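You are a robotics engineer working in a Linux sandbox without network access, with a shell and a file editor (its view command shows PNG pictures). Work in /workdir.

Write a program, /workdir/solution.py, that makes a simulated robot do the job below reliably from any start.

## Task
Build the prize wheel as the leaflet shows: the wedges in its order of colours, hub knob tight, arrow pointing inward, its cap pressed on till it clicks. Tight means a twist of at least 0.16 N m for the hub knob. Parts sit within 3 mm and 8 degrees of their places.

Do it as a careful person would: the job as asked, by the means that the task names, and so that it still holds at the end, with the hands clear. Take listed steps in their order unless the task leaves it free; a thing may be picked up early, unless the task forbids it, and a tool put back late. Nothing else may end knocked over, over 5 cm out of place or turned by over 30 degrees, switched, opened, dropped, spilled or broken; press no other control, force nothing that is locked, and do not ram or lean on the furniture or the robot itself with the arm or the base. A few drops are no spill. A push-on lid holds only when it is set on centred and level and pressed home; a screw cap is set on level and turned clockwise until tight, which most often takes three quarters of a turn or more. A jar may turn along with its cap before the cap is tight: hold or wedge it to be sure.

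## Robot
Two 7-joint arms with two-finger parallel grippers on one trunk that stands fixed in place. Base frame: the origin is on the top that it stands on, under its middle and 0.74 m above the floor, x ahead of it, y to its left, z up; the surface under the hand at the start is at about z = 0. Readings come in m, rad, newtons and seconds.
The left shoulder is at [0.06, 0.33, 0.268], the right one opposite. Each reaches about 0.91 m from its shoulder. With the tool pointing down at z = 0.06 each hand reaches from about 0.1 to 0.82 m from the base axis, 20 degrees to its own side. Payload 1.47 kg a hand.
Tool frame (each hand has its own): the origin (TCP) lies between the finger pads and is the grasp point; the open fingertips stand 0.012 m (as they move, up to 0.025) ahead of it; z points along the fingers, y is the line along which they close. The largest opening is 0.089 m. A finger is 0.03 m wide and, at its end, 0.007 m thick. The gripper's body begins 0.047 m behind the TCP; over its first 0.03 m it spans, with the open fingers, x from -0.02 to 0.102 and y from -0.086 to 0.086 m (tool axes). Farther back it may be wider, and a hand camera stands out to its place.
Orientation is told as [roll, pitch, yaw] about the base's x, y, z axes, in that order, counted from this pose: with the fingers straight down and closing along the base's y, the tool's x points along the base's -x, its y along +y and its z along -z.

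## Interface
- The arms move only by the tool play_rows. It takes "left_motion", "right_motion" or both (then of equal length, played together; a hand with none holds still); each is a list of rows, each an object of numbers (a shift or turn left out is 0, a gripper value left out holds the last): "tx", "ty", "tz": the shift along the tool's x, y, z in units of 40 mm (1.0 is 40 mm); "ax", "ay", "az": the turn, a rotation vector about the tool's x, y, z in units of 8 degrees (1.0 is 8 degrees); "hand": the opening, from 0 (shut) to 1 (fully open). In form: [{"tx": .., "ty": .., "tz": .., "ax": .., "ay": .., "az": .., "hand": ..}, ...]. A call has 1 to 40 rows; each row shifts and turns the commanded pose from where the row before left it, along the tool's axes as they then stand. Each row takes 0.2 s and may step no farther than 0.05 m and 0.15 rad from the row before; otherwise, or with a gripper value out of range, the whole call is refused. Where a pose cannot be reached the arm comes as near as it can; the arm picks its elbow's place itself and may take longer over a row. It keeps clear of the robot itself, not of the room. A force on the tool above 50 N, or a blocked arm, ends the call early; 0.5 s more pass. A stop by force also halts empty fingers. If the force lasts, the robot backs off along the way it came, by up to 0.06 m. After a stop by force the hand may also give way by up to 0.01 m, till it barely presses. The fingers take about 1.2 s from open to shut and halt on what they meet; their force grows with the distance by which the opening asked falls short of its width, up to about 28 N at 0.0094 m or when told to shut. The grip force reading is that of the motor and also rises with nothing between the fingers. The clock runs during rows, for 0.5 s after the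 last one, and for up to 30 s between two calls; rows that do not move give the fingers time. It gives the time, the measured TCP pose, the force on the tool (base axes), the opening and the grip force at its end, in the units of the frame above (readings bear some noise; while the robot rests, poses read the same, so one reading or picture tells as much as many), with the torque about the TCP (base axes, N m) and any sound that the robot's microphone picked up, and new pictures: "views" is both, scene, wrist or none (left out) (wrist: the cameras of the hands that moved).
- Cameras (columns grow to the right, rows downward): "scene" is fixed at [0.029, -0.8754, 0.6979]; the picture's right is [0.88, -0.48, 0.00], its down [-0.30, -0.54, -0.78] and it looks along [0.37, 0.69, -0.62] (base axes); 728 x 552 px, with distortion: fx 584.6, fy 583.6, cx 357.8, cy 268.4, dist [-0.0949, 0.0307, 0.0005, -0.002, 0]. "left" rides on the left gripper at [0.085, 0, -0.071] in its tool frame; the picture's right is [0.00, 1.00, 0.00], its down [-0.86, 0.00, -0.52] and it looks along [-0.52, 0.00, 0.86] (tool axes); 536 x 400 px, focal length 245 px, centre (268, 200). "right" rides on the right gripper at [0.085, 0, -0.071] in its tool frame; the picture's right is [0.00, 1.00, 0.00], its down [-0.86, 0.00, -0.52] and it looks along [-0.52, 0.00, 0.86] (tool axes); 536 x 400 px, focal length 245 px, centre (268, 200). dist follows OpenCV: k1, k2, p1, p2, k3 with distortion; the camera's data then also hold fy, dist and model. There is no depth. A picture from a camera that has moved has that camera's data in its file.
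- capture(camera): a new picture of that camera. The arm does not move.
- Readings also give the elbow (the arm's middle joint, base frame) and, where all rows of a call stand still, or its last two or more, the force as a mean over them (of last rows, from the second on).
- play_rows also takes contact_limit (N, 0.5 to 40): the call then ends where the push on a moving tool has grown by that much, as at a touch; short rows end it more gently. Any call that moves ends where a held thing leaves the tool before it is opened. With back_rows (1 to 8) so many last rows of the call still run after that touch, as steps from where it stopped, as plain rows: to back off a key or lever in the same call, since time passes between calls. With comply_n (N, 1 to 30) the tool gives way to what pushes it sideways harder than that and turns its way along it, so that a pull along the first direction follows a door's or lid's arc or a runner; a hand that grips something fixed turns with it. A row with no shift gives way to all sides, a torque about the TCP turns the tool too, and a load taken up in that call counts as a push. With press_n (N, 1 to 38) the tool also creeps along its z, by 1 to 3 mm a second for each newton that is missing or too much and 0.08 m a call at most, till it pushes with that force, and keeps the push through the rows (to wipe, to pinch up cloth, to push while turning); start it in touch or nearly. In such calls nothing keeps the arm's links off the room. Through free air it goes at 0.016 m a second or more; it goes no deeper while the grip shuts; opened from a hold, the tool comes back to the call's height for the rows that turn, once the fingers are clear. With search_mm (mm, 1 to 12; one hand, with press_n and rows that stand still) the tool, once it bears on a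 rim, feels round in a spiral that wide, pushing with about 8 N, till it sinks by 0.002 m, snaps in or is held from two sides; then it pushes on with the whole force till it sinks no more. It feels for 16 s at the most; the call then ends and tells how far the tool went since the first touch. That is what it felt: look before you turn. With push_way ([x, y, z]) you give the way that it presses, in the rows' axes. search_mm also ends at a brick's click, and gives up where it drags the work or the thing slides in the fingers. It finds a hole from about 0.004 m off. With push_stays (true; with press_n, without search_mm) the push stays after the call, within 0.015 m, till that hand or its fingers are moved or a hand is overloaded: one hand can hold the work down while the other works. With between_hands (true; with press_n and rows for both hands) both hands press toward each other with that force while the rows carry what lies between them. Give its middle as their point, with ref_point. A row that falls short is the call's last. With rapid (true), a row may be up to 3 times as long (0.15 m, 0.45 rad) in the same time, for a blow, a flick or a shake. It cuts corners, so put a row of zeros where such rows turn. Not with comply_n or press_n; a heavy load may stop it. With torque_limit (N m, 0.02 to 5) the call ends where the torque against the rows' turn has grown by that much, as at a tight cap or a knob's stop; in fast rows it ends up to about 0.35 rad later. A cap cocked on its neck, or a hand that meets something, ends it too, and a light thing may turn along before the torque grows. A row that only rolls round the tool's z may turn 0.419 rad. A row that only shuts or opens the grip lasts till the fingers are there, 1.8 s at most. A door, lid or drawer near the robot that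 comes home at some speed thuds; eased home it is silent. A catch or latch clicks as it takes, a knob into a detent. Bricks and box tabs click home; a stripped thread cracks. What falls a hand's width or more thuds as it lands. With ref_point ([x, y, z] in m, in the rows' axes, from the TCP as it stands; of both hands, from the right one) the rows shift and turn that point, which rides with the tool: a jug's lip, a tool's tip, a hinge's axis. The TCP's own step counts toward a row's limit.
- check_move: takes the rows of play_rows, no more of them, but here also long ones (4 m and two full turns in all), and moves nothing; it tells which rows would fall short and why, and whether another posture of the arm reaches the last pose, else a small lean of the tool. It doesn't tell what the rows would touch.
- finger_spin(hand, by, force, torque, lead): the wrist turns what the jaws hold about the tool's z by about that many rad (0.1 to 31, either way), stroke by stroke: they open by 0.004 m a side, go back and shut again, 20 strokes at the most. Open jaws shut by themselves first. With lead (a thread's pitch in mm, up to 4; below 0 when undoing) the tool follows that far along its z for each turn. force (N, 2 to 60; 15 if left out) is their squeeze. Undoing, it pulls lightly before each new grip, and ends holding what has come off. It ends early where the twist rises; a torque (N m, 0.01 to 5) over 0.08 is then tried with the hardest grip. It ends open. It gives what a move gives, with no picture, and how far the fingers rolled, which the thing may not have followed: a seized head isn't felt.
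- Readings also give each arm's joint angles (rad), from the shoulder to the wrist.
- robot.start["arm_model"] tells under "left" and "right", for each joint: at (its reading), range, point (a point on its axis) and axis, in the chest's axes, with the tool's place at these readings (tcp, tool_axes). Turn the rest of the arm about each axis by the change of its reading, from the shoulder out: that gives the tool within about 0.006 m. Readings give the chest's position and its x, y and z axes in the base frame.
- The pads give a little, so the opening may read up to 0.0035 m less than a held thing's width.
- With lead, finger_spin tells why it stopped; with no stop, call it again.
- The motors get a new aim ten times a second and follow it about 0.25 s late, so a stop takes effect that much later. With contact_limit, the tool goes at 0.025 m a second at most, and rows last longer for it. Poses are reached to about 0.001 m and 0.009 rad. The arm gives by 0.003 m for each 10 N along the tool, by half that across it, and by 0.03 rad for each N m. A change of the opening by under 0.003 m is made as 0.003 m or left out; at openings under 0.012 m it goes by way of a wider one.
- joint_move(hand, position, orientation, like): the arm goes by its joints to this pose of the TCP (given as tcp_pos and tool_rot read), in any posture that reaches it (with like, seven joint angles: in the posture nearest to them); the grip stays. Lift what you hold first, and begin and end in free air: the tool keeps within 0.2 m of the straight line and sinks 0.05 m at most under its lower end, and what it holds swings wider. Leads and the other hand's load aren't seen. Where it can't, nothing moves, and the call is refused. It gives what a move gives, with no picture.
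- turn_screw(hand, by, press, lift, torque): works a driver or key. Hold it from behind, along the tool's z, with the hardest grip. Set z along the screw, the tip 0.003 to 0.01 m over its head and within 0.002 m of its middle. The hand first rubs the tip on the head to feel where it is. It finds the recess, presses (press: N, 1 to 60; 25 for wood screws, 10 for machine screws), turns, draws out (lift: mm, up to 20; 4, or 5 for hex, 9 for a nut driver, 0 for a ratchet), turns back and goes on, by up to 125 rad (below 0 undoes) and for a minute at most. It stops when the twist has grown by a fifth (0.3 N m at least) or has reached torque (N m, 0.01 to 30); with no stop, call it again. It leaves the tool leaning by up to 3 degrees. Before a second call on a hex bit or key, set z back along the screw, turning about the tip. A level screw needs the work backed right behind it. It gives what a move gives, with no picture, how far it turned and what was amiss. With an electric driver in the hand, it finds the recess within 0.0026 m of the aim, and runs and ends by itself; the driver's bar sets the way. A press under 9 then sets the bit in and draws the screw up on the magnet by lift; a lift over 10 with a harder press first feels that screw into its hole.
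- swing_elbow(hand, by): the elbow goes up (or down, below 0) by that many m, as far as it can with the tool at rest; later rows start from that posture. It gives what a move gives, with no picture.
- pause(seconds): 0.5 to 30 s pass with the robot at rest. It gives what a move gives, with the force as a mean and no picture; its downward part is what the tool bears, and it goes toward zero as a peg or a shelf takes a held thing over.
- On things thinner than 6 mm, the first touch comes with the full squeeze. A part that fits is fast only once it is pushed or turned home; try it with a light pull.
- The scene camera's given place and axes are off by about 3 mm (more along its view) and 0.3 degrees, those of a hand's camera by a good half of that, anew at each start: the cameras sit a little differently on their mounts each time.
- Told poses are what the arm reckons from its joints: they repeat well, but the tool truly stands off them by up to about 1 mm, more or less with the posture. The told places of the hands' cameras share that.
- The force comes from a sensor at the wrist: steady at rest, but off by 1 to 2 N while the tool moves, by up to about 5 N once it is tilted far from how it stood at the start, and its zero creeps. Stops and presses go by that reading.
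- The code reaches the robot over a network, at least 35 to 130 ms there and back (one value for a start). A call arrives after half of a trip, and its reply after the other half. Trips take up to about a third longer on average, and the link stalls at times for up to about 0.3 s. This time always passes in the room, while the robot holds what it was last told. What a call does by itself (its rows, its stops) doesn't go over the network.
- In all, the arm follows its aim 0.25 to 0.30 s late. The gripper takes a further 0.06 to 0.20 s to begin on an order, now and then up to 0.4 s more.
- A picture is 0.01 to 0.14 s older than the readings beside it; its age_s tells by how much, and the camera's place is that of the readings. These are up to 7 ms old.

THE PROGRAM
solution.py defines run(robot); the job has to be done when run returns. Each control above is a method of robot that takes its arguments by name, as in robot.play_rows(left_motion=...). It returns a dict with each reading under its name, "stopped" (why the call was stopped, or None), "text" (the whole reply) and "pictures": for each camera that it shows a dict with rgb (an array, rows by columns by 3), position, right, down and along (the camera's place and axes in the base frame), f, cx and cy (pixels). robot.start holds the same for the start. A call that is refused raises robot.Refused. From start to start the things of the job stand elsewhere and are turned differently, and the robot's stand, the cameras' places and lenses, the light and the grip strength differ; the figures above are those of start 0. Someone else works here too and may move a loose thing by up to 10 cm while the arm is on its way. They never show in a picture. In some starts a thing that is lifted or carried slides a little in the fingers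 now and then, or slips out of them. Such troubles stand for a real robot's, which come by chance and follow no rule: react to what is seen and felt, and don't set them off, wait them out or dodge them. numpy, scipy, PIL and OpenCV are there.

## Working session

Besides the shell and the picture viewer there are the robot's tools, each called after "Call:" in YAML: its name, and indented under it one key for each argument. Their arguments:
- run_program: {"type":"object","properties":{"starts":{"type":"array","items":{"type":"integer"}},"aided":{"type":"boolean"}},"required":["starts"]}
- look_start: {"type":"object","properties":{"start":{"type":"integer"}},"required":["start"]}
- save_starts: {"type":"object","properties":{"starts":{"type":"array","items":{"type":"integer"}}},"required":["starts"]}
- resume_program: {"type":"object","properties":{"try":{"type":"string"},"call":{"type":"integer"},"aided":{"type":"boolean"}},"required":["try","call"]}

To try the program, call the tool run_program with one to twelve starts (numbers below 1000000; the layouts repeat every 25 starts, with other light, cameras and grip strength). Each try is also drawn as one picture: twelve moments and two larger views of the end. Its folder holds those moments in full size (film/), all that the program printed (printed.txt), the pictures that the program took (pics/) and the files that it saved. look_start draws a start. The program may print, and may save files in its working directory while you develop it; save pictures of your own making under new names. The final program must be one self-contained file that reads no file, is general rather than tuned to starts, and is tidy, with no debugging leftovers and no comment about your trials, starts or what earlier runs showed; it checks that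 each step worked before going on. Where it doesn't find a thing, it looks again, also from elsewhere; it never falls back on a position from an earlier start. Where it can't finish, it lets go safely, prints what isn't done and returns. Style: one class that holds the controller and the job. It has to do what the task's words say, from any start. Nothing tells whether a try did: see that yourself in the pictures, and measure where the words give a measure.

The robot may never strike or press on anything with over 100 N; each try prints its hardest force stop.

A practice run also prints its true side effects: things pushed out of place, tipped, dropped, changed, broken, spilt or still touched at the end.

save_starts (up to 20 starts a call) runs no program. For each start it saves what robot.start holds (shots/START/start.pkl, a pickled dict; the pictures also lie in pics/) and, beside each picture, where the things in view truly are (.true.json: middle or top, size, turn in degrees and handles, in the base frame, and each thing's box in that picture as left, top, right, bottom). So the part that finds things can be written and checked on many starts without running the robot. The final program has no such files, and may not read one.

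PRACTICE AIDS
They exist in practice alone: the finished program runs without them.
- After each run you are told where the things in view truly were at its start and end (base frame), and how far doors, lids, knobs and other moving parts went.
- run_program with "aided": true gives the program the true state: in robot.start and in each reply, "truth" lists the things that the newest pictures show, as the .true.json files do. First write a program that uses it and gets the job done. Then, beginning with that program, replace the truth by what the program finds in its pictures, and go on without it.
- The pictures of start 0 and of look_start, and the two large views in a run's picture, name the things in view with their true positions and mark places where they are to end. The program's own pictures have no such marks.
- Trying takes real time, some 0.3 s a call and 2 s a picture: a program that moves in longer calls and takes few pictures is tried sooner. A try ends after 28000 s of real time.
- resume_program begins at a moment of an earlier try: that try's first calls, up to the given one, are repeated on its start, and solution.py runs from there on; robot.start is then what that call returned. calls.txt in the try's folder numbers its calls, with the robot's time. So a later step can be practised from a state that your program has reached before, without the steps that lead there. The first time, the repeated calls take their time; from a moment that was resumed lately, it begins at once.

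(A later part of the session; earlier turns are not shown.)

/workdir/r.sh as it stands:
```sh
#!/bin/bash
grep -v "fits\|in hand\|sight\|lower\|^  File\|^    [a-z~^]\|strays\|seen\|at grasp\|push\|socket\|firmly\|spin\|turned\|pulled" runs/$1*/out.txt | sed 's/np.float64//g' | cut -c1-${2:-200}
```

```bash
cd /workdir && ./r.sh 029 190 | head -60
```

```text
stock 7 ['red', 'purple', 'yellow', 'teal', 'red', 'purple', 'yellow', 'teal'] [('purple', [0.516, 0.269], 0.93), ('teal', [0.384, 0.145], 0.97), ('cap', [0.456, -0.577], 0.87), ('bearing', 
t=19.2 c11 bearing right 1.97 direct lean 0.0 yaw 2.75
FORCED DROP bearing (0.06, 0.03) 21
   LOST bearing [ 455.   -97.8  156.6 1468.5 2773.2    0.6] 
   looked for bearing 28 [] [[0.463, -0.095]]
      any 8.8/0.80/1 8.8/0.80/1 8.8/0.80/1 8.7/0.80/1 3.1/0.48/35 2.9/0.47/37 2.7/0.46/37 2.6/0.45/34 2.5/0.45/37 2.4/0.44/32
   examined bearing 0.8 [455.3 -97.6  20.1 -11.5   9.8   0.7] 1
t=54.7 c35 rescue left 0.29 0.038 [-1.7  1.7 30.5] [-0.194  0.015 -0.981] [-0.195  0.    -0.981] 0.0
   put down [ 244.8 -156.6   -0.5    0.4    0.9    0.7] [ 244.4 -156.2   -0.7    0.     0.     0. ] 48
   looked for bearing 51 [] [[0.249, -0.156]]
      any 8.5/0.79/2 8.0/0.76/2 7.8/0.75/1 7.8/0.75/1 7.4/0.72/3 3.9/0.52/31 3.5/0.51/34 3.2/0.49/36 3.1/0.48/40 2.9/0.48/60
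   examined bearing 0.79 [ 244.7 -156.8    0.8  -36.8   10.1   -3.8] 2
t=100.3 c59 bearing left 1.85 direct lean 0.0 yaw -1.18
FORCED DROP at hover bearing (0, 0, 0) 75
   LOST bearing [  413.5   -44.7   172.2  2435.  -1978.4    -9.4] 
   looked for bearing 82 [] [[0.394, -0.013], [0.562, -0.082], [0.565, -0.08], [-0.011, 0.283]]
      any 1.2/0.41/66 0.5/0.35/39 0.3/0.33/77 0.1/0.32/43 0.1/0.31/92 -0.0/0.30/34 -0.1/0.29/16 -0.1/0.29/11 -0.3/0.27/35 -0.3/0.27/83
   examined bearing 0.41 [ 573.2  -52.6  -34.8 -399.9 1077.3 -173.2] 66
      any 1.3/0.38/79 0.1/0.31/79 -0.8/0.24/90 -1.1/0.22/65 -1.5/0.21/69 -1.6/0.21/62 -1.6/0.18/50 -1.7/0.18/45 -1.8/0.17/67 -1.8/0.17/22
   examined bearing 0.38 [ 558.4  -89.5  -15.  -358.7 1334.5  -79.8] 79
   looked for bearing 107 [] [[0.416, -0.051], [-0.014, 0.174]]
   looked for bearing 114 [] []
   looked for bearing 116 [] [[0.713, -0.268], [0.762, -0.278], [-0.033, -0.468]]
      any 3.5/0.54/99 2.3/0.46/76 1.8/0.43/81 1.4/0.40/77 1.2/0.39/78 0.9/0.36/92 0.7/0.35/23 0.6/0.34/53 0.5/0.34/9 0.2/0.32/79
   examined bearing 0.54 [ 717.8 -199.1 -240.6 1730.5   54.   -44.4] 99
   looked for bearing 128 [] [[0.411, -0.024], [0.563, -0.055]]
   looked for bearing 131 [] [[0.281, 0.617], [0.285, 0.61]]
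   looked for bearing 138 [] []
   looked for bearing 140 [] [[0.026, 0.432]]
   looked for bearing 146 [] [[0.157, -0.149], [-0.021, -0.321]]
      any -0.9/0.23/58 -2.0/0.16/84 -2.1/0.15/60 -2.2/0.14/85 -2.4/0.13/79 -2.5/0.11/94 -2.5/0.11/58 -2.5/0.12/72 -2.6/0.12/68 -2.7/0.11/40
   examined bearing 0.23 [ 155.5 -131.6   -3.1  116.5 -999.6   10.8] 58
   looked for bearing 157 [] []
   looked for bearing 159 [] [[0.708, 0.197], [0.759, 0.221]]
   looked for bearing 167 [] [[0.461, -0.012]]
   looked for bearing 175 [] [[0.739, -0.272], [0.144, -0.307], [0.158, -0.353]]
   looked for bearing 182 [] []
   looked for bearing 187 [] [[0.189, -0.196], [-0.031, -0.29], [0.298, -0.633]]
      any 2.5/0.48/100 2.0/0.44/56 1.8/0.42/94 1.5/0.41/56 1.4/0.40/82 1.3/0.39/41 1.3/0.39/52 1.2/0.40/84 1.1/0.38/12 1.0/0.38/87
   examined bearing 0.48 [ 166.7 -194.9   -9.   428.8 1694.7   -6.4] 100
REFUSED joint_move right [-0.057 -0.334  0.106] [-2.56 -0.39  0.06  2.89 -0.28  1.4   2.88] it found no way there; nothing moved
REFUSED joint_move right [-0.057 -0.334  0.106] [-2.56 -0.39  0.06  2.89 -0.28  1.4   2.88] it found no way there; nothing moved
REFUSED joint_move right [-0.057 -0.334  0.106] [-2.56 -0.39  0.06  2.89 -0.28  1.4   2.88] it found no way there; nothing moved
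   looked for bearing 205 [] []
   looked for bearing 207 [] [[0.51, -0.062], [0.257, 0.034]]
      any 0.3/0.32/56 -1.7/0.19/56 -2.4/0.15/71 -2.6/0.13/77 -2.6/0.14/13 -2.7/0.14/34 -2.8/0.13/33 -2.9/0.12/70 -3.0/0.12/61 -3.0/0.12/61
   examined bearing 0.32 [ 548.8  -62.6  -14.5 -148.8  959.5  102.4] 56
      any 0.4/0.32/96 -0.2/0.29/96 -0.4/0.28/81 -0.9/0.25/98 -1.7/0.20/84 -2.1/0.18/91 -2.1/0.16/91 -2.4/0.16/73 -2.5/0.15/95 -2.6/0.15/62
   examined bearing 0.32 [ 259.9   20.2  -27.3 -247.6 1656.1   98.1] 96
   looked for bearing 222 [] []
   looked for bearing 224 [] []
   looked for bearing 226 [] [[0.139, -0.387], [0.128, -0.386], [0.002, -0.392], [0.058, -0.414], [0.079, -0.431]]
   looked for bearing 238 [] []
   looked for bearing 242 [] []
   looked for bearing 245 [] [[0.71, -0.263]]
   looked for bearing 252 [] [[0.009, 0.267]]
   looked for bearing 261 [] [[0.163, -0.15], [0.124, -0.633]]
      any 2.2/0.46/106 1.6/0.44/65 1.4/0.40/103 1.3/0.39/32 1.1/0.38/75 1.0/0.37/9 0.9/0.36/57 0.9/0.36/34 0.8/0.36/19 0.8/0.35/50
   examined bearing 0.46 [ 150.9 -203.   -17.4 1396.1 1226.5  -78.5] 106
   looked for bearing 274 [] []
```

```bash
cd /workdir; ls; wc -l src/*.py; cat build.sh; cat src/job.py
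```

```text
build.sh
dev_job.py
dev_survey.py
dev_x1.py
dev_x2.py
dev_x3.py
dev_x4.py
devlib.py
dims.py
ds.py
dv.py
ed.py
ex1.py
ex2.py
ex3.py
fake.py
fingercal.py
grid.py
idx.py
kin0.py
lay.py
lg.py
lib.py
mont.py
o.sh
pics
plotlay.py
pv.py
pv2.py
r.sh
rl.py
runs
sh.py
sh2.py
shots
showlog.py
solution.py
src
src_v1
src_v2
start0
t.py
t10.py
t11.py
t12.py
t13.py
t14.py
t15.py
t16.py
t17.py
t18.py
t19.py
t2.py
t20.py
t21.py
t22.py
t23.py
t24.py
t3.py
t4.py
t5.py
t6.py
t7.py
t9.py
tmp
vis0.py
  229 src/ctl.py
  214 src/geo.py
   44 src/head.py
  671 src/job.py
  133 src/kin.py
   50 src/leaf.py
  166 src/parts.py
  224 src/see.py
   92 src/survey.py
 1823 total
#!/bin/bash
cd /workdir
cat src/head.py src/geo.py <(echo; echo) src/kin.py src/parts.py src/see.py src/leaf.py src/ctl.py src/survey.py $(ls src/job.py 2>/dev/null) > lib.py
cat lib.py "$@" > solution.py
python3 -c "import ast;ast.parse(open('solution.py').read())"

    def loose(self, kind):
        """The loose parts of a kind, the surest first."""
        return sorted((part for part in self.parts if part["kind"] == kind and not part["built"]),
                      key=lambda part: -part["score"])

    def work(self, *kinds):
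        """The parts that are built in: all, or those of some kinds."""
        return [part for part in self.parts if part["built"] and part["kind"] in (kinds or SHAPES)]

    def add(self, kind, pose, score=1.0, built=False):
        self.parts.append({"kind": kind, "pose": pose, "score": score, "built": built})

    def forget(self, *parts):
        self.parts = [known for known in self.parts if not any(known is part for part in parts)]

    def wanted(self):
        """The kinds of the parts that are still to be built in, in their order."""
        return ["base", "bearing", "disc", *self.colours, "ring", "spacer", "knob", *POINTER][len(self.work()):]

    def note(self, view, kinds):
        """Bring the list of loose parts up to date with a view."""
        for part in self.work():
            view = without(view, silhouette(SHAPES[part["kind"]][0], part["pose"], view))
        for part in self.parts:
            model = SHAPES[part["kind"]][0]
            if not part["built"] and shown_share(model, part["pose"], view) == 1:
                shape = silhouette(model, part["pose"], view) > 0
                if np.mean((view["off table"][shape] > OFF_TABLE) | (view["light"][shape] < -0.8)) < 0.15:
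                    self.forget(part)
        for kind, T, score in sightings(view, dict.fromkeys(kinds), self.on_table):
            new = {"kind": kind, "pose": T}
            rivals = [part for part in self.parts if inside(new, part) or inside(part, new)]
            if score > 0.45 and all(not part["built"] and score > part["score"] for part in rivals):
                self.forget(*rivals)
                self.add(kind, T, score)

    def base_in(self, views):
        """The base's pose, with the socket in the right corner, if these views show that clearly."""
        found = [(score, T) for view in views for _, T, score in sightings(view, ["base"], self.on_table)]
        if not found:
            return None
        model, T = SHAPES["base"][0], max(found, key=lambda item: item[0])[1]
        T = refine(model[:1], T, views, [0.005, 0.005, 0.0005, FIXED, FIXED, 0.03])[0]
        corners = [T @ frame(yaw=k * np.pi / 2) for k in range(4)]
        votes = np.zeros((4, len(views)))
        for k, j in np.ndindex(votes.shape):
            if in_sight(views[j], apply(corners[k], SOCKET[None, :3, 3]), 0.6)[0]:
                votes[k, j] = refine(model[1:2], corners[k], [views[j]], [0.002, 0.002] + [FIXED] * 4, (3, 2))[1]
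        print("socket votes", votes.max(1).round(2).tolist())  #D
        second, first = np.sort(votes.max(1))[-2:]
        return corners[int(votes.max(1).argmax())] if first > max(0.55, second + 0.15) else None

    def find_base(self, near, views):
        """The base's pose, from these views or from further ones round a place."""
        cells = np.c_[np.vstack([circle(0.15, near[:2], 12), circle(0.07, near[:2], 4)]), np.full(16, SOCKET_TOP)]
        further = chain(self.survey(cells, 0.3), self.survey(cells, 0.2), self.survey(self.work_cells(), 0.3))
        while (base := self.base_in(views)) is None:
            views = views[-5:] + [next(further, None)]
            if views[-1] is None:
                raise RuntimeError("the base is not to be seen")
        return base

    def take_stock(self):
        """Look the table over till the leaflet is read and the parts are found."""
        views = self.find_room()
        for hand, view in zip(HANDS, views):
            view["hidden"] |= self.screens(hand, view)
            self.note(view, SHAPES)
        further = self.survey(self.work_cells(), 0.3)
        while not all(sum(part["score"] > SURE for part in self.loose(kind)) > (kind in WEDGES) for kind in SHAPES):
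            view = next(further, None)
            if view is None:
                break
            views.append(view)
            self.note(view, SHAPES)
        further = self.survey(apply(self.leaflet, leaflet_points([(-0.12, 0.15)] * 8)), 0.25)
        while (colours := read_colours(views, self.leaflet)) is None:
            views.append(next(further, None))
            if views[-1] is None:
                raise RuntimeError("the leaflet's colours cannot be read")
        self.colours = colours
        base = self.find_base(apply(self.leaflet, [-0.28, 0, 0]), views)
        print("stock", len(views), self.colours, [(p["kind"], p["pose"][:2, 3].round(3).tolist(), round(float(p["score"]), 2)) for p in self.parts])  #D
        self.forget(*self.loose("base"))
        self.add("base", base, built=True)
        self.last_seen = base[:3, 3]

    def strays(self, kind, view, near):
        """Patches that no known part accounts for and that may be one of this kind, and their places; the likeliest first."""
        model, colour, _ = SHAPES[kind]
        known, found = np.zeros_like(view["hidden"]), []
        for part in self.parts:
            if part["built"] or part["score"] > SURE:
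                solids, usual, _ = SHAPES[part["kind"]]
                thin = [solid for solid in solids if len(solid[1]) and np.ptp(solid[1][:, 0]) < 0.015]
                own = silhouette(solids, part["pose"], view)
                known[grown(own, -3) > 0] = 0
                known |= grown(own, 3) & grown(colour_mask(view, usual), 1)
                known |= silhouette(thin, part["pose"], view)
        for patch in patches_of(without(view, known), colour):
            spot = unproject(view, middle(patch), 0.055)[0]
            if not any(norm((spot - disc["pose"][:3, 3])[:2]) < 0.11 for disc in self.work("disc")):
                spot = unproject(view, middle(patch), 0.015)[0]
            if self.on_table(spot):
                size = cv2.countNonZero(patch) / max(cv2.countNonZero(silhouette(model, frame(spot), view)), 1)
                if 0.2 < size < 3:
                    found.append((abs(np.log(size)) + norm(spot[:2] - near[:2]) / 0.08, patch, spot))
        return [stray[1:] for stray in sorted(found, key=lambda stray: stray[0])]

    def examine(self, kind, spot):
        """Look at a place from several sides; if a part of this kind lies there in whatever way, note it."""
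        views, choices = [], []
        for view in self.circle_round(spot):
            patches = [patch for patch, there in self.strays(kind, view, spot) if norm((there - spot)[:2]) < 0.06]
            print("   strays", len(LOG) - 1, len(patches))  #D
            if patches:
                views.append(view)
                choices.append(patches[:3])
            elif not views:
                return
        if len(views) > 1:
            T, support = any_pose(kind, views, choices, spot)
            print("   examined", kind, round(support, 2), vec(T), round(np.degrees(np.arccos(T[2, 2]))))  #D
            for view in views: show(view, SHAPES[kind][0], T, "any")  #D
            corners = np.pad(apply(T, corners_of(SHAPES[kind][0])), [(0, 0), (0, 1)])
            borne = corners[:, 2].min() > -0.005 and gap_to_solids(corners[None], self.solids() + [TABLE])[0] < 0.008
            if support > SURE - 0.04 and borne:
                self.forget(*(part for part in self.parts if part["score"] <= SURE))
                self.add(kind, frame([*T[:2, 3], 0], yaw_of(T)) if stands(T) else T, 2.0)
                self.astray = False

    def find(self, kind):
        """A loose part of this kind; one that is astray or not known is looked for nearby and then everywhere."""
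        cells, examined = self.work_cells(), []
        close = cells[norm(cells[:, :2] - self.last_seen[:2], axis=1) < 0.13]

        def missing():
            return self.astray or not any(part["score"] > SURE for part in self.loose(kind))

        further = chain(self.survey(close, 0.25), self.survey(cells, 0.3), self.survey(cells, 0.18))
        while missing() and (view := next(further, None)):
            self.note(view, [other for other in self.wanted() if other != kind or not self.astray])
            print("   looked for", kind, len(LOG) - 1, [round(p["score"], 2) for p in self.loose(kind)], [s[1][:2].round(3).tolist() for s in self.strays(kind, view, self.last_seen)])  #D
            for _, spot in self.strays(kind, view, self.last_seen)[:3]:
                if missing() and sum(norm(spot - before) < 0.04 for before in examined) < 2:
                    examined.append(spot)
                    self.examine(kind, spot)
            dev_lost(self, kind)  #D
        self.astray = False
        if not self.loose(kind):
            raise RuntimeError(f"the {kind} is not to be found")
        return self.loose(kind)[0]

    # The wheel as far as it is built

    def work_model(self, parts, T):
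        """All that is built as one model in frame T; only these parts keep their edges, the rest just hide them."""
        solids = [(part, *solid) for part in self.work()
                  for solid in placed(SHAPES[part["kind"]][0], inv(T) @ part["pose"])]
        model = []
        for part, edges, corners in solids:
            top = corners[:, 2].max() if len(corners) else edges[:, 2].max() + 0.001
            edges = edges if any(part is wanted for wanted in parts) else edges[:0]
            for another, _, around in solids:
                if another is not part and len(around):
                    edges = edges[~encloses(around, edges[:, :3], 0.0002)]
            model.append((top, edges, corners))
        return [solid[1:] for solid in sorted(model, key=lambda solid: solid[0])]

    def shift(self, parts, change):
        for part in parts:
            part["pose"] = change @ part["pose"]

    def sight(self, view):
        """Fit the wheel to a view, or the base while it has none, and move the rest along; tells whether it was seen."""
        wheel = self.work("disc", *WEDGES, "ring", "spacer", "knob")
        stand = self.work("base", "bearing", *POINTER)
        old = (wheel or stand)[0]["pose"]
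        model = self.work_model(wheel or stand[:1], old)
        T = frame([*old[:2, 3], SEATS["disc"][1] if wheel else 0], yaw_of(old))
        T = search(model, T, [view], 0.003, np.linspace(-0.39, 0.39, 65) if wheel else np.linspace(-0.03, 0.03, 7))
        T, support = refine(model, T, [view], [0.002, 0.002, 0.0004, 0.001, 0.001, 0.02], (3, 2, 2))
        print("   sight", "disc" if wheel else "base", round(support, 2), vec(inv(old) @ T), round(T[2, 3] * 1e3, 1))  #D
        show(view, model, T, "disc" if wheel else "base")  #D
        if support > FAIR:
            self.shift(wheel or stand, T @ inv(old))
            if wheel:
                self.shift(stand, frame([*(T - stand[0]["pose"])[:2, 3], 0]))
                self.count_pockets(view)
        return support > FAIR

    def sight_socket(self, view):
        """Fit the socket and what stands in it to a view, and move all that is built along."""
        old = self.seats("post")[0]
        model = [(edges[norm(edges[:, :2], axis=1) < 0.02], corners)
                 for edges, corners in self.work_model(self.work("base", *POINTER), old)]
        T, support = refine(model, search(model, old, [view], 0.005), [view], [0.001, 0.001, 0.0004, FIXED, FIXED, 0.01], (2, 2))
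        print("   socket", round(support, 2), vec(inv(old) @ T), len(visible_edges(model, T, view)))  #D
        show(view, model, T, "socket")  #D
        if support > FAIR:
            self.shift(self.work(), frame([*(T - old)[:2, 3], 0]))

    def shows(self, part, view):
        """Whether a view shows a part that was built in at its place."""
        model, colour = self.work_model([part], part["pose"]), SHAPES[part["kind"]][1]
        T, support = refine(model, search(model, part["pose"], [view], 0.002), [view], [0.001] * 3 + [FIXED, FIXED, 0.01], (2, 2))
        shape = silhouette(SHAPES[part["kind"]][0], T, view)
        tinted = cv2.countNonZero(shape & colour_mask(view, colour)) / max(cv2.countNonZero(shape), 1)
        print("   shows", part["kind"], round(support, 2), round(tinted, 2), vec(inv(part["pose"]) @ T), len(visible_edges(model, T, view)))  #D
        show(view, model, T, "shows")  #D
        return support > FAIR and (tinted > FAIR or colour == "white")

    def count_pockets(self, view):
        """Should the wheel have spun by whole pockets, tell by how many from the colours of its wedges."""
        disc = self.work("disc")[0]["pose"]
        spins = [disc @ frame(yaw=k * np.pi / 4) @ inv(disc) for k in range(8)]
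        spots = [(x, y * (PEG_RADIUS + x), 0.008) for x in (-0.045, -0.03, -0.015) for y in (-0.25, 0.25)]
        votes = 0.7 * np.eye(8)[0]
        for part in self.work(*WEDGES):
            mask = colour_mask(view, part["kind"])
            votes += [sample(mask, project(view, apply(spin @ part["pose"], spots))).mean() for spin in spins]
        if votes.argmax(): print("   SPUN", votes)  #D
        self.shift(self.work("disc", *WEDGES), spins[int(votes.argmax())])

    def refind_work(self):
        """Look for the base anew, and take what is built on it along."""
        old = self.work("base")[0]["pose"]
        self.shift(self.work(), self.find_base(old[:3, 3], []) @ inv(old))

    def seats(self, kind):
        """The poses in which the next part of a kind would sit right."""
        anchor, level, _, _ = SEATS[kind]
        T = self.work(anchor)[0]["pose"] @ frame([0, 0, level - (SEATS[anchor][1] if anchor in SEATS else 0)])
        if kind in WEDGES:
            return np.array([T @ frame(yaw=-len(self.work(*WEDGES)) * np.pi / 4) @ frame([PEG_RADIUS, 0, 0])])
        T = T @ SOCKET if kind == "post" else T @ frame(yaw=0.75 * np.pi) if kind == "disc" else T
        return np.array([T @ frame(yaw=yaw) for yaw in np.arange(0, 6.28, SHAPES[kind][2] or np.pi / 8)])

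    # Planning how a part gets there

    def efforts(self, hand, poses, opening, lift, but=None):
        """The strain of coming down on each of these tool poses from a height, and the postures up there."""
< truncated lines 326-477 >
...       for hand in HANDS if len(poses) else ():
                costs = (self.efforts(hand, goals, opening, 0.06)[0] + 6 * askew + 3 * (askew > 0.05)
                         + (lean_cost(goals) + lean_cost(poses)) / 10 + 3 * np.abs(goals[:, 2, 1]))
                options += [(costs[k], hand, poses[k], width, opening) for k in ranked(costs)[:4]]
        for cost, hand, grasp, width, opening in sorted(options, key=lambda option: option[0]):
            goal = part["pose"] @ grasp
            print(f"t={self.state['t']} c{len(LOG)} rescue", hand, round(cost, 2), width, vec(grasp)[:3], goal[2, :3], grasp[2, :3], excess_lean(grasp))  #D
            if self.approach(hand, goal, (0.08, 0.06), opening):
                break
        else:
            raise RuntimeError(f"the {part['kind']} lies where it cannot be gripped")
        self.last_seen, self.astray = goal[:3, 3], True
        self.move(hand, raised(goal, 0.04), 0.02, opening)
        if not self.move(hand, goal, 0.005, contact_limit=5, views="wrist") and self.take(hand, part, part["pose"], grasp, width):
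            if self.rise(hand, 0.03, step=0.005, contact_limit=15) and self.holding(hand):
                self.release(hand)
            elif self.holding(hand):
                self.rise(hand, max(0.03, CARRY_HEIGHT + 0.02 - self.load(hand)[2, 3]), step=0.02)
                return self.put_down(hand)
        self.forget(part)
        self.withdraw(hand)

    def in_hand(self, hand, view):
        """Measure where the part sits in the fingers; gives the view without it."""
        held = self.held[hand]
        model, before = SHAPES[held["kind"]][0], view["tool"] @ held["pose"]
        T, support = held_pose(held["kind"], before, view)
        print("   in hand", round(support, 2), vec(inv(before) @ T), self.opening(hand), "SLID" * bool(norm((T - before)[:3, 3]) > 0.0012 or T[:3, 2] @ before[:3, 2] < 0.999))  #D
        show(view, model, T, held["kind"])  #D
        held["pose"] = inv(view["tool"]) @ T
        return without(view, silhouette(model, T, view))

    def carry(self, hand, poses, costs, height):
        """Take the held part to a height above the easiest of these poses; tells which one that is."""
        goals, opening = poses @ inv(self.held[hand]["pose"]), self.opening(hand) + 0.01
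        lift = height - poses[0, 2, 3]
        strains, q = self.efforts(hand, goals, opening, lift)
        costs = costs + strains + 0.15 * np.abs(q - self.joints(hand)).max(1)
        for k in ranked(costs)[:6]:
            arrived = self.approach(hand, goals[k], (lift, lift + 0.04), opening)
            if not self.holding(hand):
                return None
            if arrived:
                return k
        return None

    def release(self, hand):
        self.held[hand] = None
        self.grip(hand, self.opening(hand) + 0.012)

    def withdraw(self, hand):
        """Rise from a part that was let go, open the hand, and look."""
        goal = raised(self.tool(hand), max(0.045, 0.14 - self.tool(hand)[2, 3]))
        for _ in range(3):
            if not self.play(hand, self.rows(hand, goal, 0.015) + [{"hand": 1.0}, {}, {}, {}], views="wrist"):
                break
        return self.view(hand)

    def put_down(self, hand):
        """Lay the held part on a free spot from which it is easily taken to its seat."""
        kind = self.held[hand]["kind"]
        spots, costs = self.stopovers(kind)
        spots = spots @ resting(kind, inv(self.held[hand]["pose"]), self.opening(hand))
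        for _ in range(3):
            k = self.carry(hand, spots, costs, CARRY_HEIGHT) if len(spots) and self.holding(hand) else None
            if k is None:
                break
            if not self.astray:
                self.in_hand(hand, self.look(hand))
            goal = spots[k] @ inv(self.held[hand]["pose"])
            self.move(hand, raised(goal, 0.035), 0.015)
            if not self.move(hand, raised(goal, 0.005), 0.005, contact_limit=5, views="wrist"):
                self.move(hand, raised(goal, -0.006), 0.0015, contact_limit=3)
            if not self.holding(hand):
                return
            print("   put down", vec(self.load(hand)), vec(spots[k]), len(LOG))  #D
            if (self.load(hand) - spots[k])[2, 3] < 0.005:
                self.last_seen = self.load(hand)[:3, 3]
                if not self.astray:
                    self.add(kind, frame([*self.last_seen[:2], 0], yaw_of(self.load(hand))))
                self.release(hand)
                self.withdraw(hand)
                return
            self.rise(hand, CARRY_HEIGHT, step=0.015)
            costs[norm(spots[:, :2, 3] - spots[k, :2, 3], axis=1) < 0.1] = np.inf
        if self.holding(hand):
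            self.rise(hand, -self.load(hand)[2, 3], step=0.005, contact_limit=3)
            self.last_seen, self.astray = self.load(hand)[:3, 3], True
            self.release(hand)
            self.withdraw(hand)

    def insert(self, hand, way):
        """From above its seat, lower the held part in; gives how high it then stands, if it went in."""
        kind = self.held[hand]["kind"]
        anchor, level, mouth, clear = SEATS[kind]
        hover = clear - level + 0.003

        def goal(height):
            return raised(self.seats(kind)[way], height) @ inv(self.held[hand]["pose"])

        def standing():
            return (self.load(hand) - self.seats(kind)[way])[2, 3]

        # What goes on the post hides it unless the hand stands aside.
        self.move(hand, self.tool(hand) @ frame(np.multiply([-0.01, 0.022, 0], anchor == "post")), views="wrist")
        view = self.in_hand(hand, self.view(hand))
        if kind != "disc" and not self.sight(view):
            return None
        if kind in POINTER:
            self.sight_socket(view)
        self.move(hand, goal(hover + 0.008), 0.015)
        self.move(hand, goal(hover), 0.004, contact_limit=5, views="wrist")
        for attempt, probe in enumerate(PROBES):
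            if not self.holding(hand):
                return None
            if attempt < 2:
                view = self.in_hand(hand, self.view(hand))
                if kind not in POINTER + ("disc",):
                    self.sight(view)
            aside = frame([*(self.tool(hand)[:2, :2] @ probe), 0])
            self.settle(hand, aside @ goal(min(standing(), hover)))
            self.rise(hand, -standing() - 0.004, step=0.002, contact_limit=3 if kind in WEDGES else 5)
            if not self.holding(hand):
                return None
            print("   lower", attempt, vec(inv(self.seats(kind)[way]) @ self.load(hand)), self.state[hand + "_force"], self.state[hand + "_torque"], (self.state["stopped"] or "FREE")[:16])  #D
            if kind == "knob" and self.catch_thread(hand):
                return standing()
            if kind not in WEDGES + ("knob",) and 0.0015 < standing() < clear - level + 0.001:
                self.rise(hand, -standing() - 0.004, step=0.002, contact_limit=11, views="wrist")
                if not self.holding(hand):
                    return None
                self.in_hand(hand, self.view(hand))
                print("   firmly", vec(inv(self.seats(kind)[way]) @ self.load(hand)), self.state[hand + "_force"], self.sounds)  #D
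            if kind != "knob" and standing() < mouth - level - 0.0035:
                return standing()
            self.rise(hand, 0.003 if attempt else hover - standing(), step=0.004, views="none" if attempt else "wrist")
        return None

    def catch_thread(self, hand):
        """Start the knob on its stud, and tell by a light pull whether the thread has caught."""
        room = self.state[hand + " joints allow a turn about the tool's z of"]
        self.play(hand, [{}] * 2 + [{"az": 2.0}] * int(min(max(room) - 0.2, 3.2) / np.radians(16)), press_n=4, torque_limit=0.15)
        if not self.holding(hand):
            return False
        print("   turned", room, vec(self.load(hand)), self.state[hand + "_force"], self.state["stopped"])  #D
        self.rise(hand, 0.002)
        slack = self.state[hand + "_force"][2]
        caught = "force" in self.rise(hand, 0.006, step=0.001, contact_limit=3)
        print("   pulled", caught, slack, vec(self.load(hand)), self.state[hand + "_force"], self.state["stopped"])  #D
        return caught

    def tighten(self, hand):
        """Screw the knob down till it takes the torque."""
        for _ in range(5):
            self.state = self.robot.finger_spin(hand=hand, by=25, force=25, torque=KNOB_TORQUE, lead=1.25)
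            print("   spin", self.state["t"], vec(self.load(hand)), self.opening(hand), words(self.state))  #D
            if "rose to the torque" in (self.state["stopped"] or ""):
                return True
        return False

    def push_home(self, hand, kind, seat, standing):
        """Push a part down with the fingertips, upright if the arm can; tells whether it went home."""
        (opening, top), axes = PUSHES[kind], self.tool(hand)[:3, :3]
        upright = turn(Z, np.arctan2(-axes[0, 1], axes[1, 1])) @ DOWN
        home = frame(seat[:3, 3] + (top + fingertip(opening)) * Z, axes=upright)
        q, cost = self.postures(hand, raised(home, 0.03)[None], opening, near=self.joints(hand), count=180)
        if not np.isfinite(cost[0]) or np.abs(q[0] - self.joints(hand)).max() > 1.0:
            lowest = [-0.014 * np.clip(np.round(axes[2, 0] / 0.2), -1, 1), 0, fingertip(opening)]
            home = frame(seat[:3, 3] + top * Z - axes @ lowest, axes=axes)
        self.rise(hand, top - GRIPS[kind][1] + 0.012, step=0.01)
        self.grip(hand, opening)
        for _ in range(3):
            self.move(hand, raised(home, standing + 0.008), 0.005, contact_limit=5)
            self.settle(hand, raised(home, standing + 0.008), 0.0006)
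            standing += 0.008
            for _ in range(25):
                before, limit = standing, float(np.clip(HARDEST_PUSH - self.state[hand + "_force"][2], 3, 40))
                stopped = self.move(hand, raised(home, standing - (0.012 if standing > 0.008 else 0.005)), 0.004, contact_limit=limit)
                standing = (self.tool(hand) - home)[2, 3]
                print("   push", ((self.tool(hand) - home)[:3, 3] * 1e3).round(1), round(home[2, 2], 2), self.state[hand + "_force"], self.opening(hand), stopped[30:60], self.sounds)  #D
                if standing < -0.003:
                    return False
                if "snap" in self.sounds if kind == "cap" else before - 0.0007 < standing < 0.0015:
                    return True
                if "force" in stopped:
                    break
            if standing < 0.003 and kind != "cap":
                return True
        return False

    def seat(self, hand):
        """Take the held part to its seat and leave it there; tells whether it sits right."""
        kind = self.held[hand]["kind"]
        way = self.carry(hand, self.seats(kind), 0, max(CARRY_HEIGHT, SEATS[kind][3] + 0.02))
        self.sounds = ""
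        standing = None if way is None else self.insert(hand, way)
        if standing is None:
            if way is not None and self.holding(hand):
                self.rise(hand, SEATS[kind][3] + 0.02 - self.load(hand)[2, 3], step=0.01)
            if self.holding(hand):
                dev_stop("not inserted")  #D
                self.put_down(hand)
                self.refind_work()
            return False
        seat = self.seats(kind)[way if kind in ("bearing", "cap") else 0]
        sits = self.tighten(hand) if kind == "knob" else True
        self.release(hand)
        if "snap" not in self.sounds if kind == "cap" else kind in PUSHES and standing > 0.0015:
            sits = self.push_home(hand, kind, seat, standing)
        self.add(kind, seat, built=True)
        view = self.withdraw(hand)
        if kind not in POINTER:
            self.sight(view)
        if not (sits and any(self.shows(self.parts[-1], seen) for seen in chain([view], self.circle_round(seat[:3, 3])))):
            dev_stop("not seated")  #D
            self.forget(self.parts[-1])
            self.last_seen, self.astray = seat[:3, 3], True
        return not self.astray

    # The job

    def fetch(self, kind, tried):
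        """Pick up a part of this kind, in a way not tried yet if there is one; gives the hand, if it can be seated."""
        for part in self.loose(kind):
            lift, plans = max(CARRY_HEIGHT - part["pose"][2, 3], 0.05), self.plans(part)
            plans.sort(key=lambda plan: plan[0] + sum(np.allclose(part["pose"] @ plan[2], T, atol=0.02) for T in tried))
            for cost, hand, grasp, direct in plans[:16]:
                print(f"t={self.state['t']} c{len(LOG)}", kind, hand, round(cost, 2), "direct" if direct else "RELAY", "lean", round(np.arcsin(grasp[2, 0]), 2), "yaw", round(np.arctan2(grasp[0, 1], grasp[1, 1]), 2))  #D
                if kind == "disc" and direct:
                    self.scout(hand, grasp)
                if self.approach(hand, part["pose"] @ grasp, (lift, 0.07, 0.05), span(kind, grasp) + 0.022, part):
                    tried.append(part["pose"] @ grasp)
                    if self.pick(part, hand, grasp):
                        return hand if direct else self.put_down(hand)
                    return None
        return self.rescue(self.loose(kind)[0])

    def fit(self, kind):
        """Fetch a part of this kind and build it in, starting over after each setback."""
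        tried = []
        for _ in range(12):
            part = self.find(kind)
            if not stands(part["pose"]):
                self.rescue(part)
            elif (hand := self.fetch(kind, tried)) and self.seat(hand):
                dev_done(self)  #D
                return
        raise RuntimeError(f"the {kind} could not be fitted")

    def scout(self, hand, grasp):
        """Sight the axle with the hand that is to bring the disc, which will hide it."""
        goals = self.seats("disc") @ grasp
        for _ in range(2):
            for k in ranked(self.efforts(hand, goals, WIDEST, 0.08)[0])[:4]:
                if self.approach(hand, raised(goals[k], 0.05), (0.03,), WIDEST):
                    if self.sight(self.look(hand)):
                        return
                    break
            self.refind_work()
            goals = self.seats("disc") @ grasp

    def stand_clear(self):
        """Take both hands up from the work, and lay down what one of them still holds."""
        for hand in HANDS:
            height = 0.2 - self.tool(hand)[2, 3]
            stuck = height > 0 and self.rise(hand, height, step=0.01, contact_limit=10)
            if self.holding(hand) and stuck:
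                self.release(hand)
                self.withdraw(hand)
            elif self.holding(hand):
                self.put_down(hand)

    def build(self):
        if not self.parts:  #D
            self.take_stock()
        for kind in self.wanted():
            self.fit(kind)
```

```bash
cd /workdir; sed -n 224,385p src/job.py
```

```text
        self.shift(self.work("disc", *WEDGES), spins[int(votes.argmax())])

    def refind_work(self):
        """Look for the base anew, and take what is built on it along."""
        old = self.work("base")[0]["pose"]
        self.shift(self.work(), self.find_base(old[:3, 3], []) @ inv(old))

    def seats(self, kind):
        """The poses in which the next part of a kind would sit right."""
        anchor, level, _, _ = SEATS[kind]
        T = self.work(anchor)[0]["pose"] @ frame([0, 0, level - (SEATS[anchor][1] if anchor in SEATS else 0)])
        if kind in WEDGES:
            return np.array([T @ frame(yaw=-len(self.work(*WEDGES)) * np.pi / 4) @ frame([PEG_RADIUS, 0, 0])])
        T = T @ SOCKET if kind == "post" else T @ frame(yaw=0.75 * np.pi) if kind == "disc" else T
        return np.array([T @ frame(yaw=yaw) for yaw in np.arange(0, 6.28, SHAPES[kind][2] or np.pi / 8)])

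    # Planning how a part gets there

    def efforts(self, hand, poses, opening, lift, but=None):
        """The strain of coming down on each of these tool poses from a height, and the postures up there."""
        distinct, back = np.unique(poses.reshape(-1, 16).round(5) + 0.0, axis=0, return_inverse=True)
        low = distinct.reshape(-1, 4, 4)
        q, costs = self.postures(hand, np.vstack([low, raised(low, lift)]), opening, but, count=48)
        back = back.reshape(poses.shape[:-2])
        return costs.reshape(2, -1).max(0)[back], q[len(low):][back]

    def grips(self, part, leans):
        """Yield the ways to grip a loose part with these leans: hand, grasps, their strains, postures above."""
        kind = part["kind"]
        for hand, lean, endwise in product(HANDS, leans, {False, kind == "arrow"}):
            poses = grasps(kind, lean, endwise)
            costs, q = self.efforts(hand, part["pose"] @ poses, span(kind, poses[0]) + 0.022, 0.05, part)
            usable = ranked(costs)
            if len(usable):
                costs += lean_cost(poses) + 0.1 * np.abs(q - self.joints(hand)).max(1) + endwise
                yield hand, poses[usable], costs[usable], q[usable]

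    def seating(self, hand, kind, poses, but=None):
        """For grasps of a part: the least strain of seating it, counting a poor view."""
        seats, width = self.seats(kind), GRIPS[kind][0]
        if span(kind, poses[0]) != width:
            return np.full(len(poses), np.inf)
        costs = self.efforts(hand, seats[None] @ poses[:, None], width + 0.01, 0.04, but)[0].min(1)
        if kind in WEDGES:
            aside = np.abs(np.arctan2(poses[:, 0, 1], poses[:, 1, 1]))
            costs += np.where(aside < 1.2, 1.5 * aside ** 2, np.inf)
        return np.where(poses[:, 2, 2] < (-0.999 if kind == "knob" else -0.9), costs, np.inf)

    def free_spots(self, kind, but=None):
        """Poses on the table where a part could be laid down, with room for the fingers."""
        size = norm(corners_of(SHAPES[kind][0])[:, :2], axis=1).max()
        cells = self.work_cells()
        local = apply(inv(self.leaflet), cells)
        cells = cells[(np.abs(local[:, 1]) < 0.56 - size) & (local[:, 0] > -0.5 + size) & (cells[:, 0] > 0.08 + size)]
        balls = np.c_[cells[:, :2], np.full((len(cells), 2), [0.004, max(size + 0.012, 0.055)])][:, None]
        free = gap_to_solids(balls, self.solids(but) + self.fixtures("left") + self.fixtures("right")) > 0
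        return np.array([frame(cell) for cell in cells[free]]).reshape(-1, 4, 4)

    def stopovers(self, kind, but=None):
        """Free poses on the table, and the strain of taking a part from there to its seat."""
        spots, grips = self.free_spots(kind, but), np.vstack([grasps(kind, lean) for lean in (0, 0.2, -0.2, -0.35)])
        poses = (spots[:, None] @ np.array([frame(yaw=k * np.pi / 4) for k in range(8)])).reshape(-1, 4, 4)
        costs = np.full(len(poses), 20.0)
        for hand in HANDS if len(poses) else ():
            onward = self.seating(hand, kind, grips, but) + lean_cost(grips)
            lifting = self.efforts(hand, poses @ grips[onward.argmin()], GRIPS[kind][0] + 0.022, 0.08, but)[0]
            costs = np.minimum(costs, lifting + onward.min() + norm(poses[:, :2, 3] - self.seats(kind)[0, :2, 3], axis=1))
        return poses, costs

    def plans(self, part):
        """Ways to take up a part, the easiest first: cost, hand, grasp, and whether it can then be seated."""
        kind, found, stops = part["kind"], [], None
        for leans in ((0,), (0.2, -0.2, 0.4, -0.35), (0.6, 0.8, 1.0)):
            options = list(self.grips(part, leans))
            for hand, poses, costs, _ in options:
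                costs = costs + self.seating(hand, kind, poses, part)
                found += [(costs[k], hand, poses[k], True) for k in ranked(costs)[:3]]
            for hand, poses, costs, _ in sorted(options, key=lambda option: option[2].min()):
                for k in ranked(costs)[:2]:
                    if costs[k] + STOPOVER < min([plan[0] for plan in found] + [np.inf]):
                        spots, onward = stops = stops or self.stopovers(kind, part)
                        if len(spots):
                            there = self.efforts(hand, spots @ poses[k], span(kind, poses[k]) + 0.012, 0.08, part)[0]
                            found.append((costs[k] + STOPOVER + (there + onward).min(), hand, poses[k], False))
            found = sorted((plan for plan in found if np.isfinite(plan[0])), key=lambda plan: plan[0])
            if found and found[0][0] < 2:
                break
        return found

    def approach(self, hand, goal, lifts, opening, but=None):
        """Travel to a place straight above a tool pose, as high as the first lift that works."""
        low, cost = self.postures(hand, goal[None], opening, but, count=180)
        for lift in lifts if np.isfinite(cost[0]) else ():
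            high, cost = self.postures(hand, raised(goal, lift)[None], self.opening(hand), near=low[0], count=180)
            if np.isfinite(cost[0]) and self.travel(hand, high[0], low[0]):
                return self.reaches(hand, goal)
            if self.held[hand] and not self.holding(hand):
                break
        return False

    # Handling a part

    def holding(self, hand):
        """Whether the fingers still hold their part."""
        if self.held[hand] and "left the tool" in (self.state["stopped"] or ""):
            self.play(hand, [{}] * 5)
        if self.held[hand] and self.opening(hand) < 0.005:
            print("   LOST", self.held[hand]["kind"], vec(self.tool(hand)), self.sounds)  #D
            self.last_seen, self.astray, self.held[hand] = self.tool(hand)[:3, 3], True, None
            self.rise(hand, 0.04, step=0.01)
            self.grip(hand, WIDEST)
        return self.held[hand] is not None

    def load(self, hand):
        """The pose of the part in a hand."""
        return self.tool(hand) @ self.held[hand]["pose"]

    def pick(self, part, hand, grasp):
        """From above a part: find it again, grip it and lift it. Tells whether the hand has it."""
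        kind, width, height = part["kind"], span(part["kind"], grasp), GRIPS[part["kind"]][1]
        model, _, period = SHAPES[kind]
        first, start = self.look(hand), self.tool(hand)
        T, support = recognise(kind, part["pose"], first)
        print("   seen", round(support, 2), vec(inv(part["pose"]) @ T))  #D
        show(first, model, T, "seen " + kind)  #D
        self.last_seen = part["pose"][:3, 3]
        if support < 0.55:
            self.forget(part)
            self.note(without(first, self.screens(hand, first)), self.wanted())
            return False
        part["pose"] = T
        over = corners_of(model)[:, 2].max() - height + 0.01
        self.move(hand, raised(T @ grasp, over), 0.02, min(width + 0.024, WIDEST))
        stopped = self.move(hand, T @ grasp, 0.005, contact_limit=5, views="wrist")
        second = self.view(hand)
        spread = [0.003, 0.003, 0.0003, FIXED, FIXED, 0.05 if period else FIXED]
        T = refine(model, search(model, T, [first, second], 0.006), [first, second], spread, (3, 2, 2))[0]
        support = refine(model, T, [second], [FIXED] * 6, (2,))[1]
        print("   at grasp", round(support, 2), vec(T), vec(inv(T @ grasp) @ self.tool(hand)), stopped[:50])  #D
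        if not stopped and support > 0.25 and self.take(hand, part, T, grasp, width):
            self.rise(hand, (start - self.tool(hand))[2, 3], step=0.02)
            return self.holding(hand)
        self.move(hand, start, 0.02)
        self.grip(hand, WIDEST)
        return False

    def take(self, hand, part, T, grasp, width):
        """Shut the fingers on a part at pose T; they open again unless they feel its width."""
        opening = self.opening(hand)
        self.settle(hand, T @ grasp, 0.0008)
        if norm((T @ grasp - self.tool(hand))[:3, 3]) > 0.003:
            return False
        self.grip(hand, 0)
        if abs(self.opening(hand) - width) > 0.003:
            print("   WIDTH", self.opening(hand))  #D
            self.grip(hand, opening)
            return False
        pose = inv(self.tool(hand)) @ T
        pose[1, 3] = inv(grasp)[1, 3]
        self.held[hand] = {"kind": part["kind"], "pose": pose}
        self.forget(part)
        return True
```

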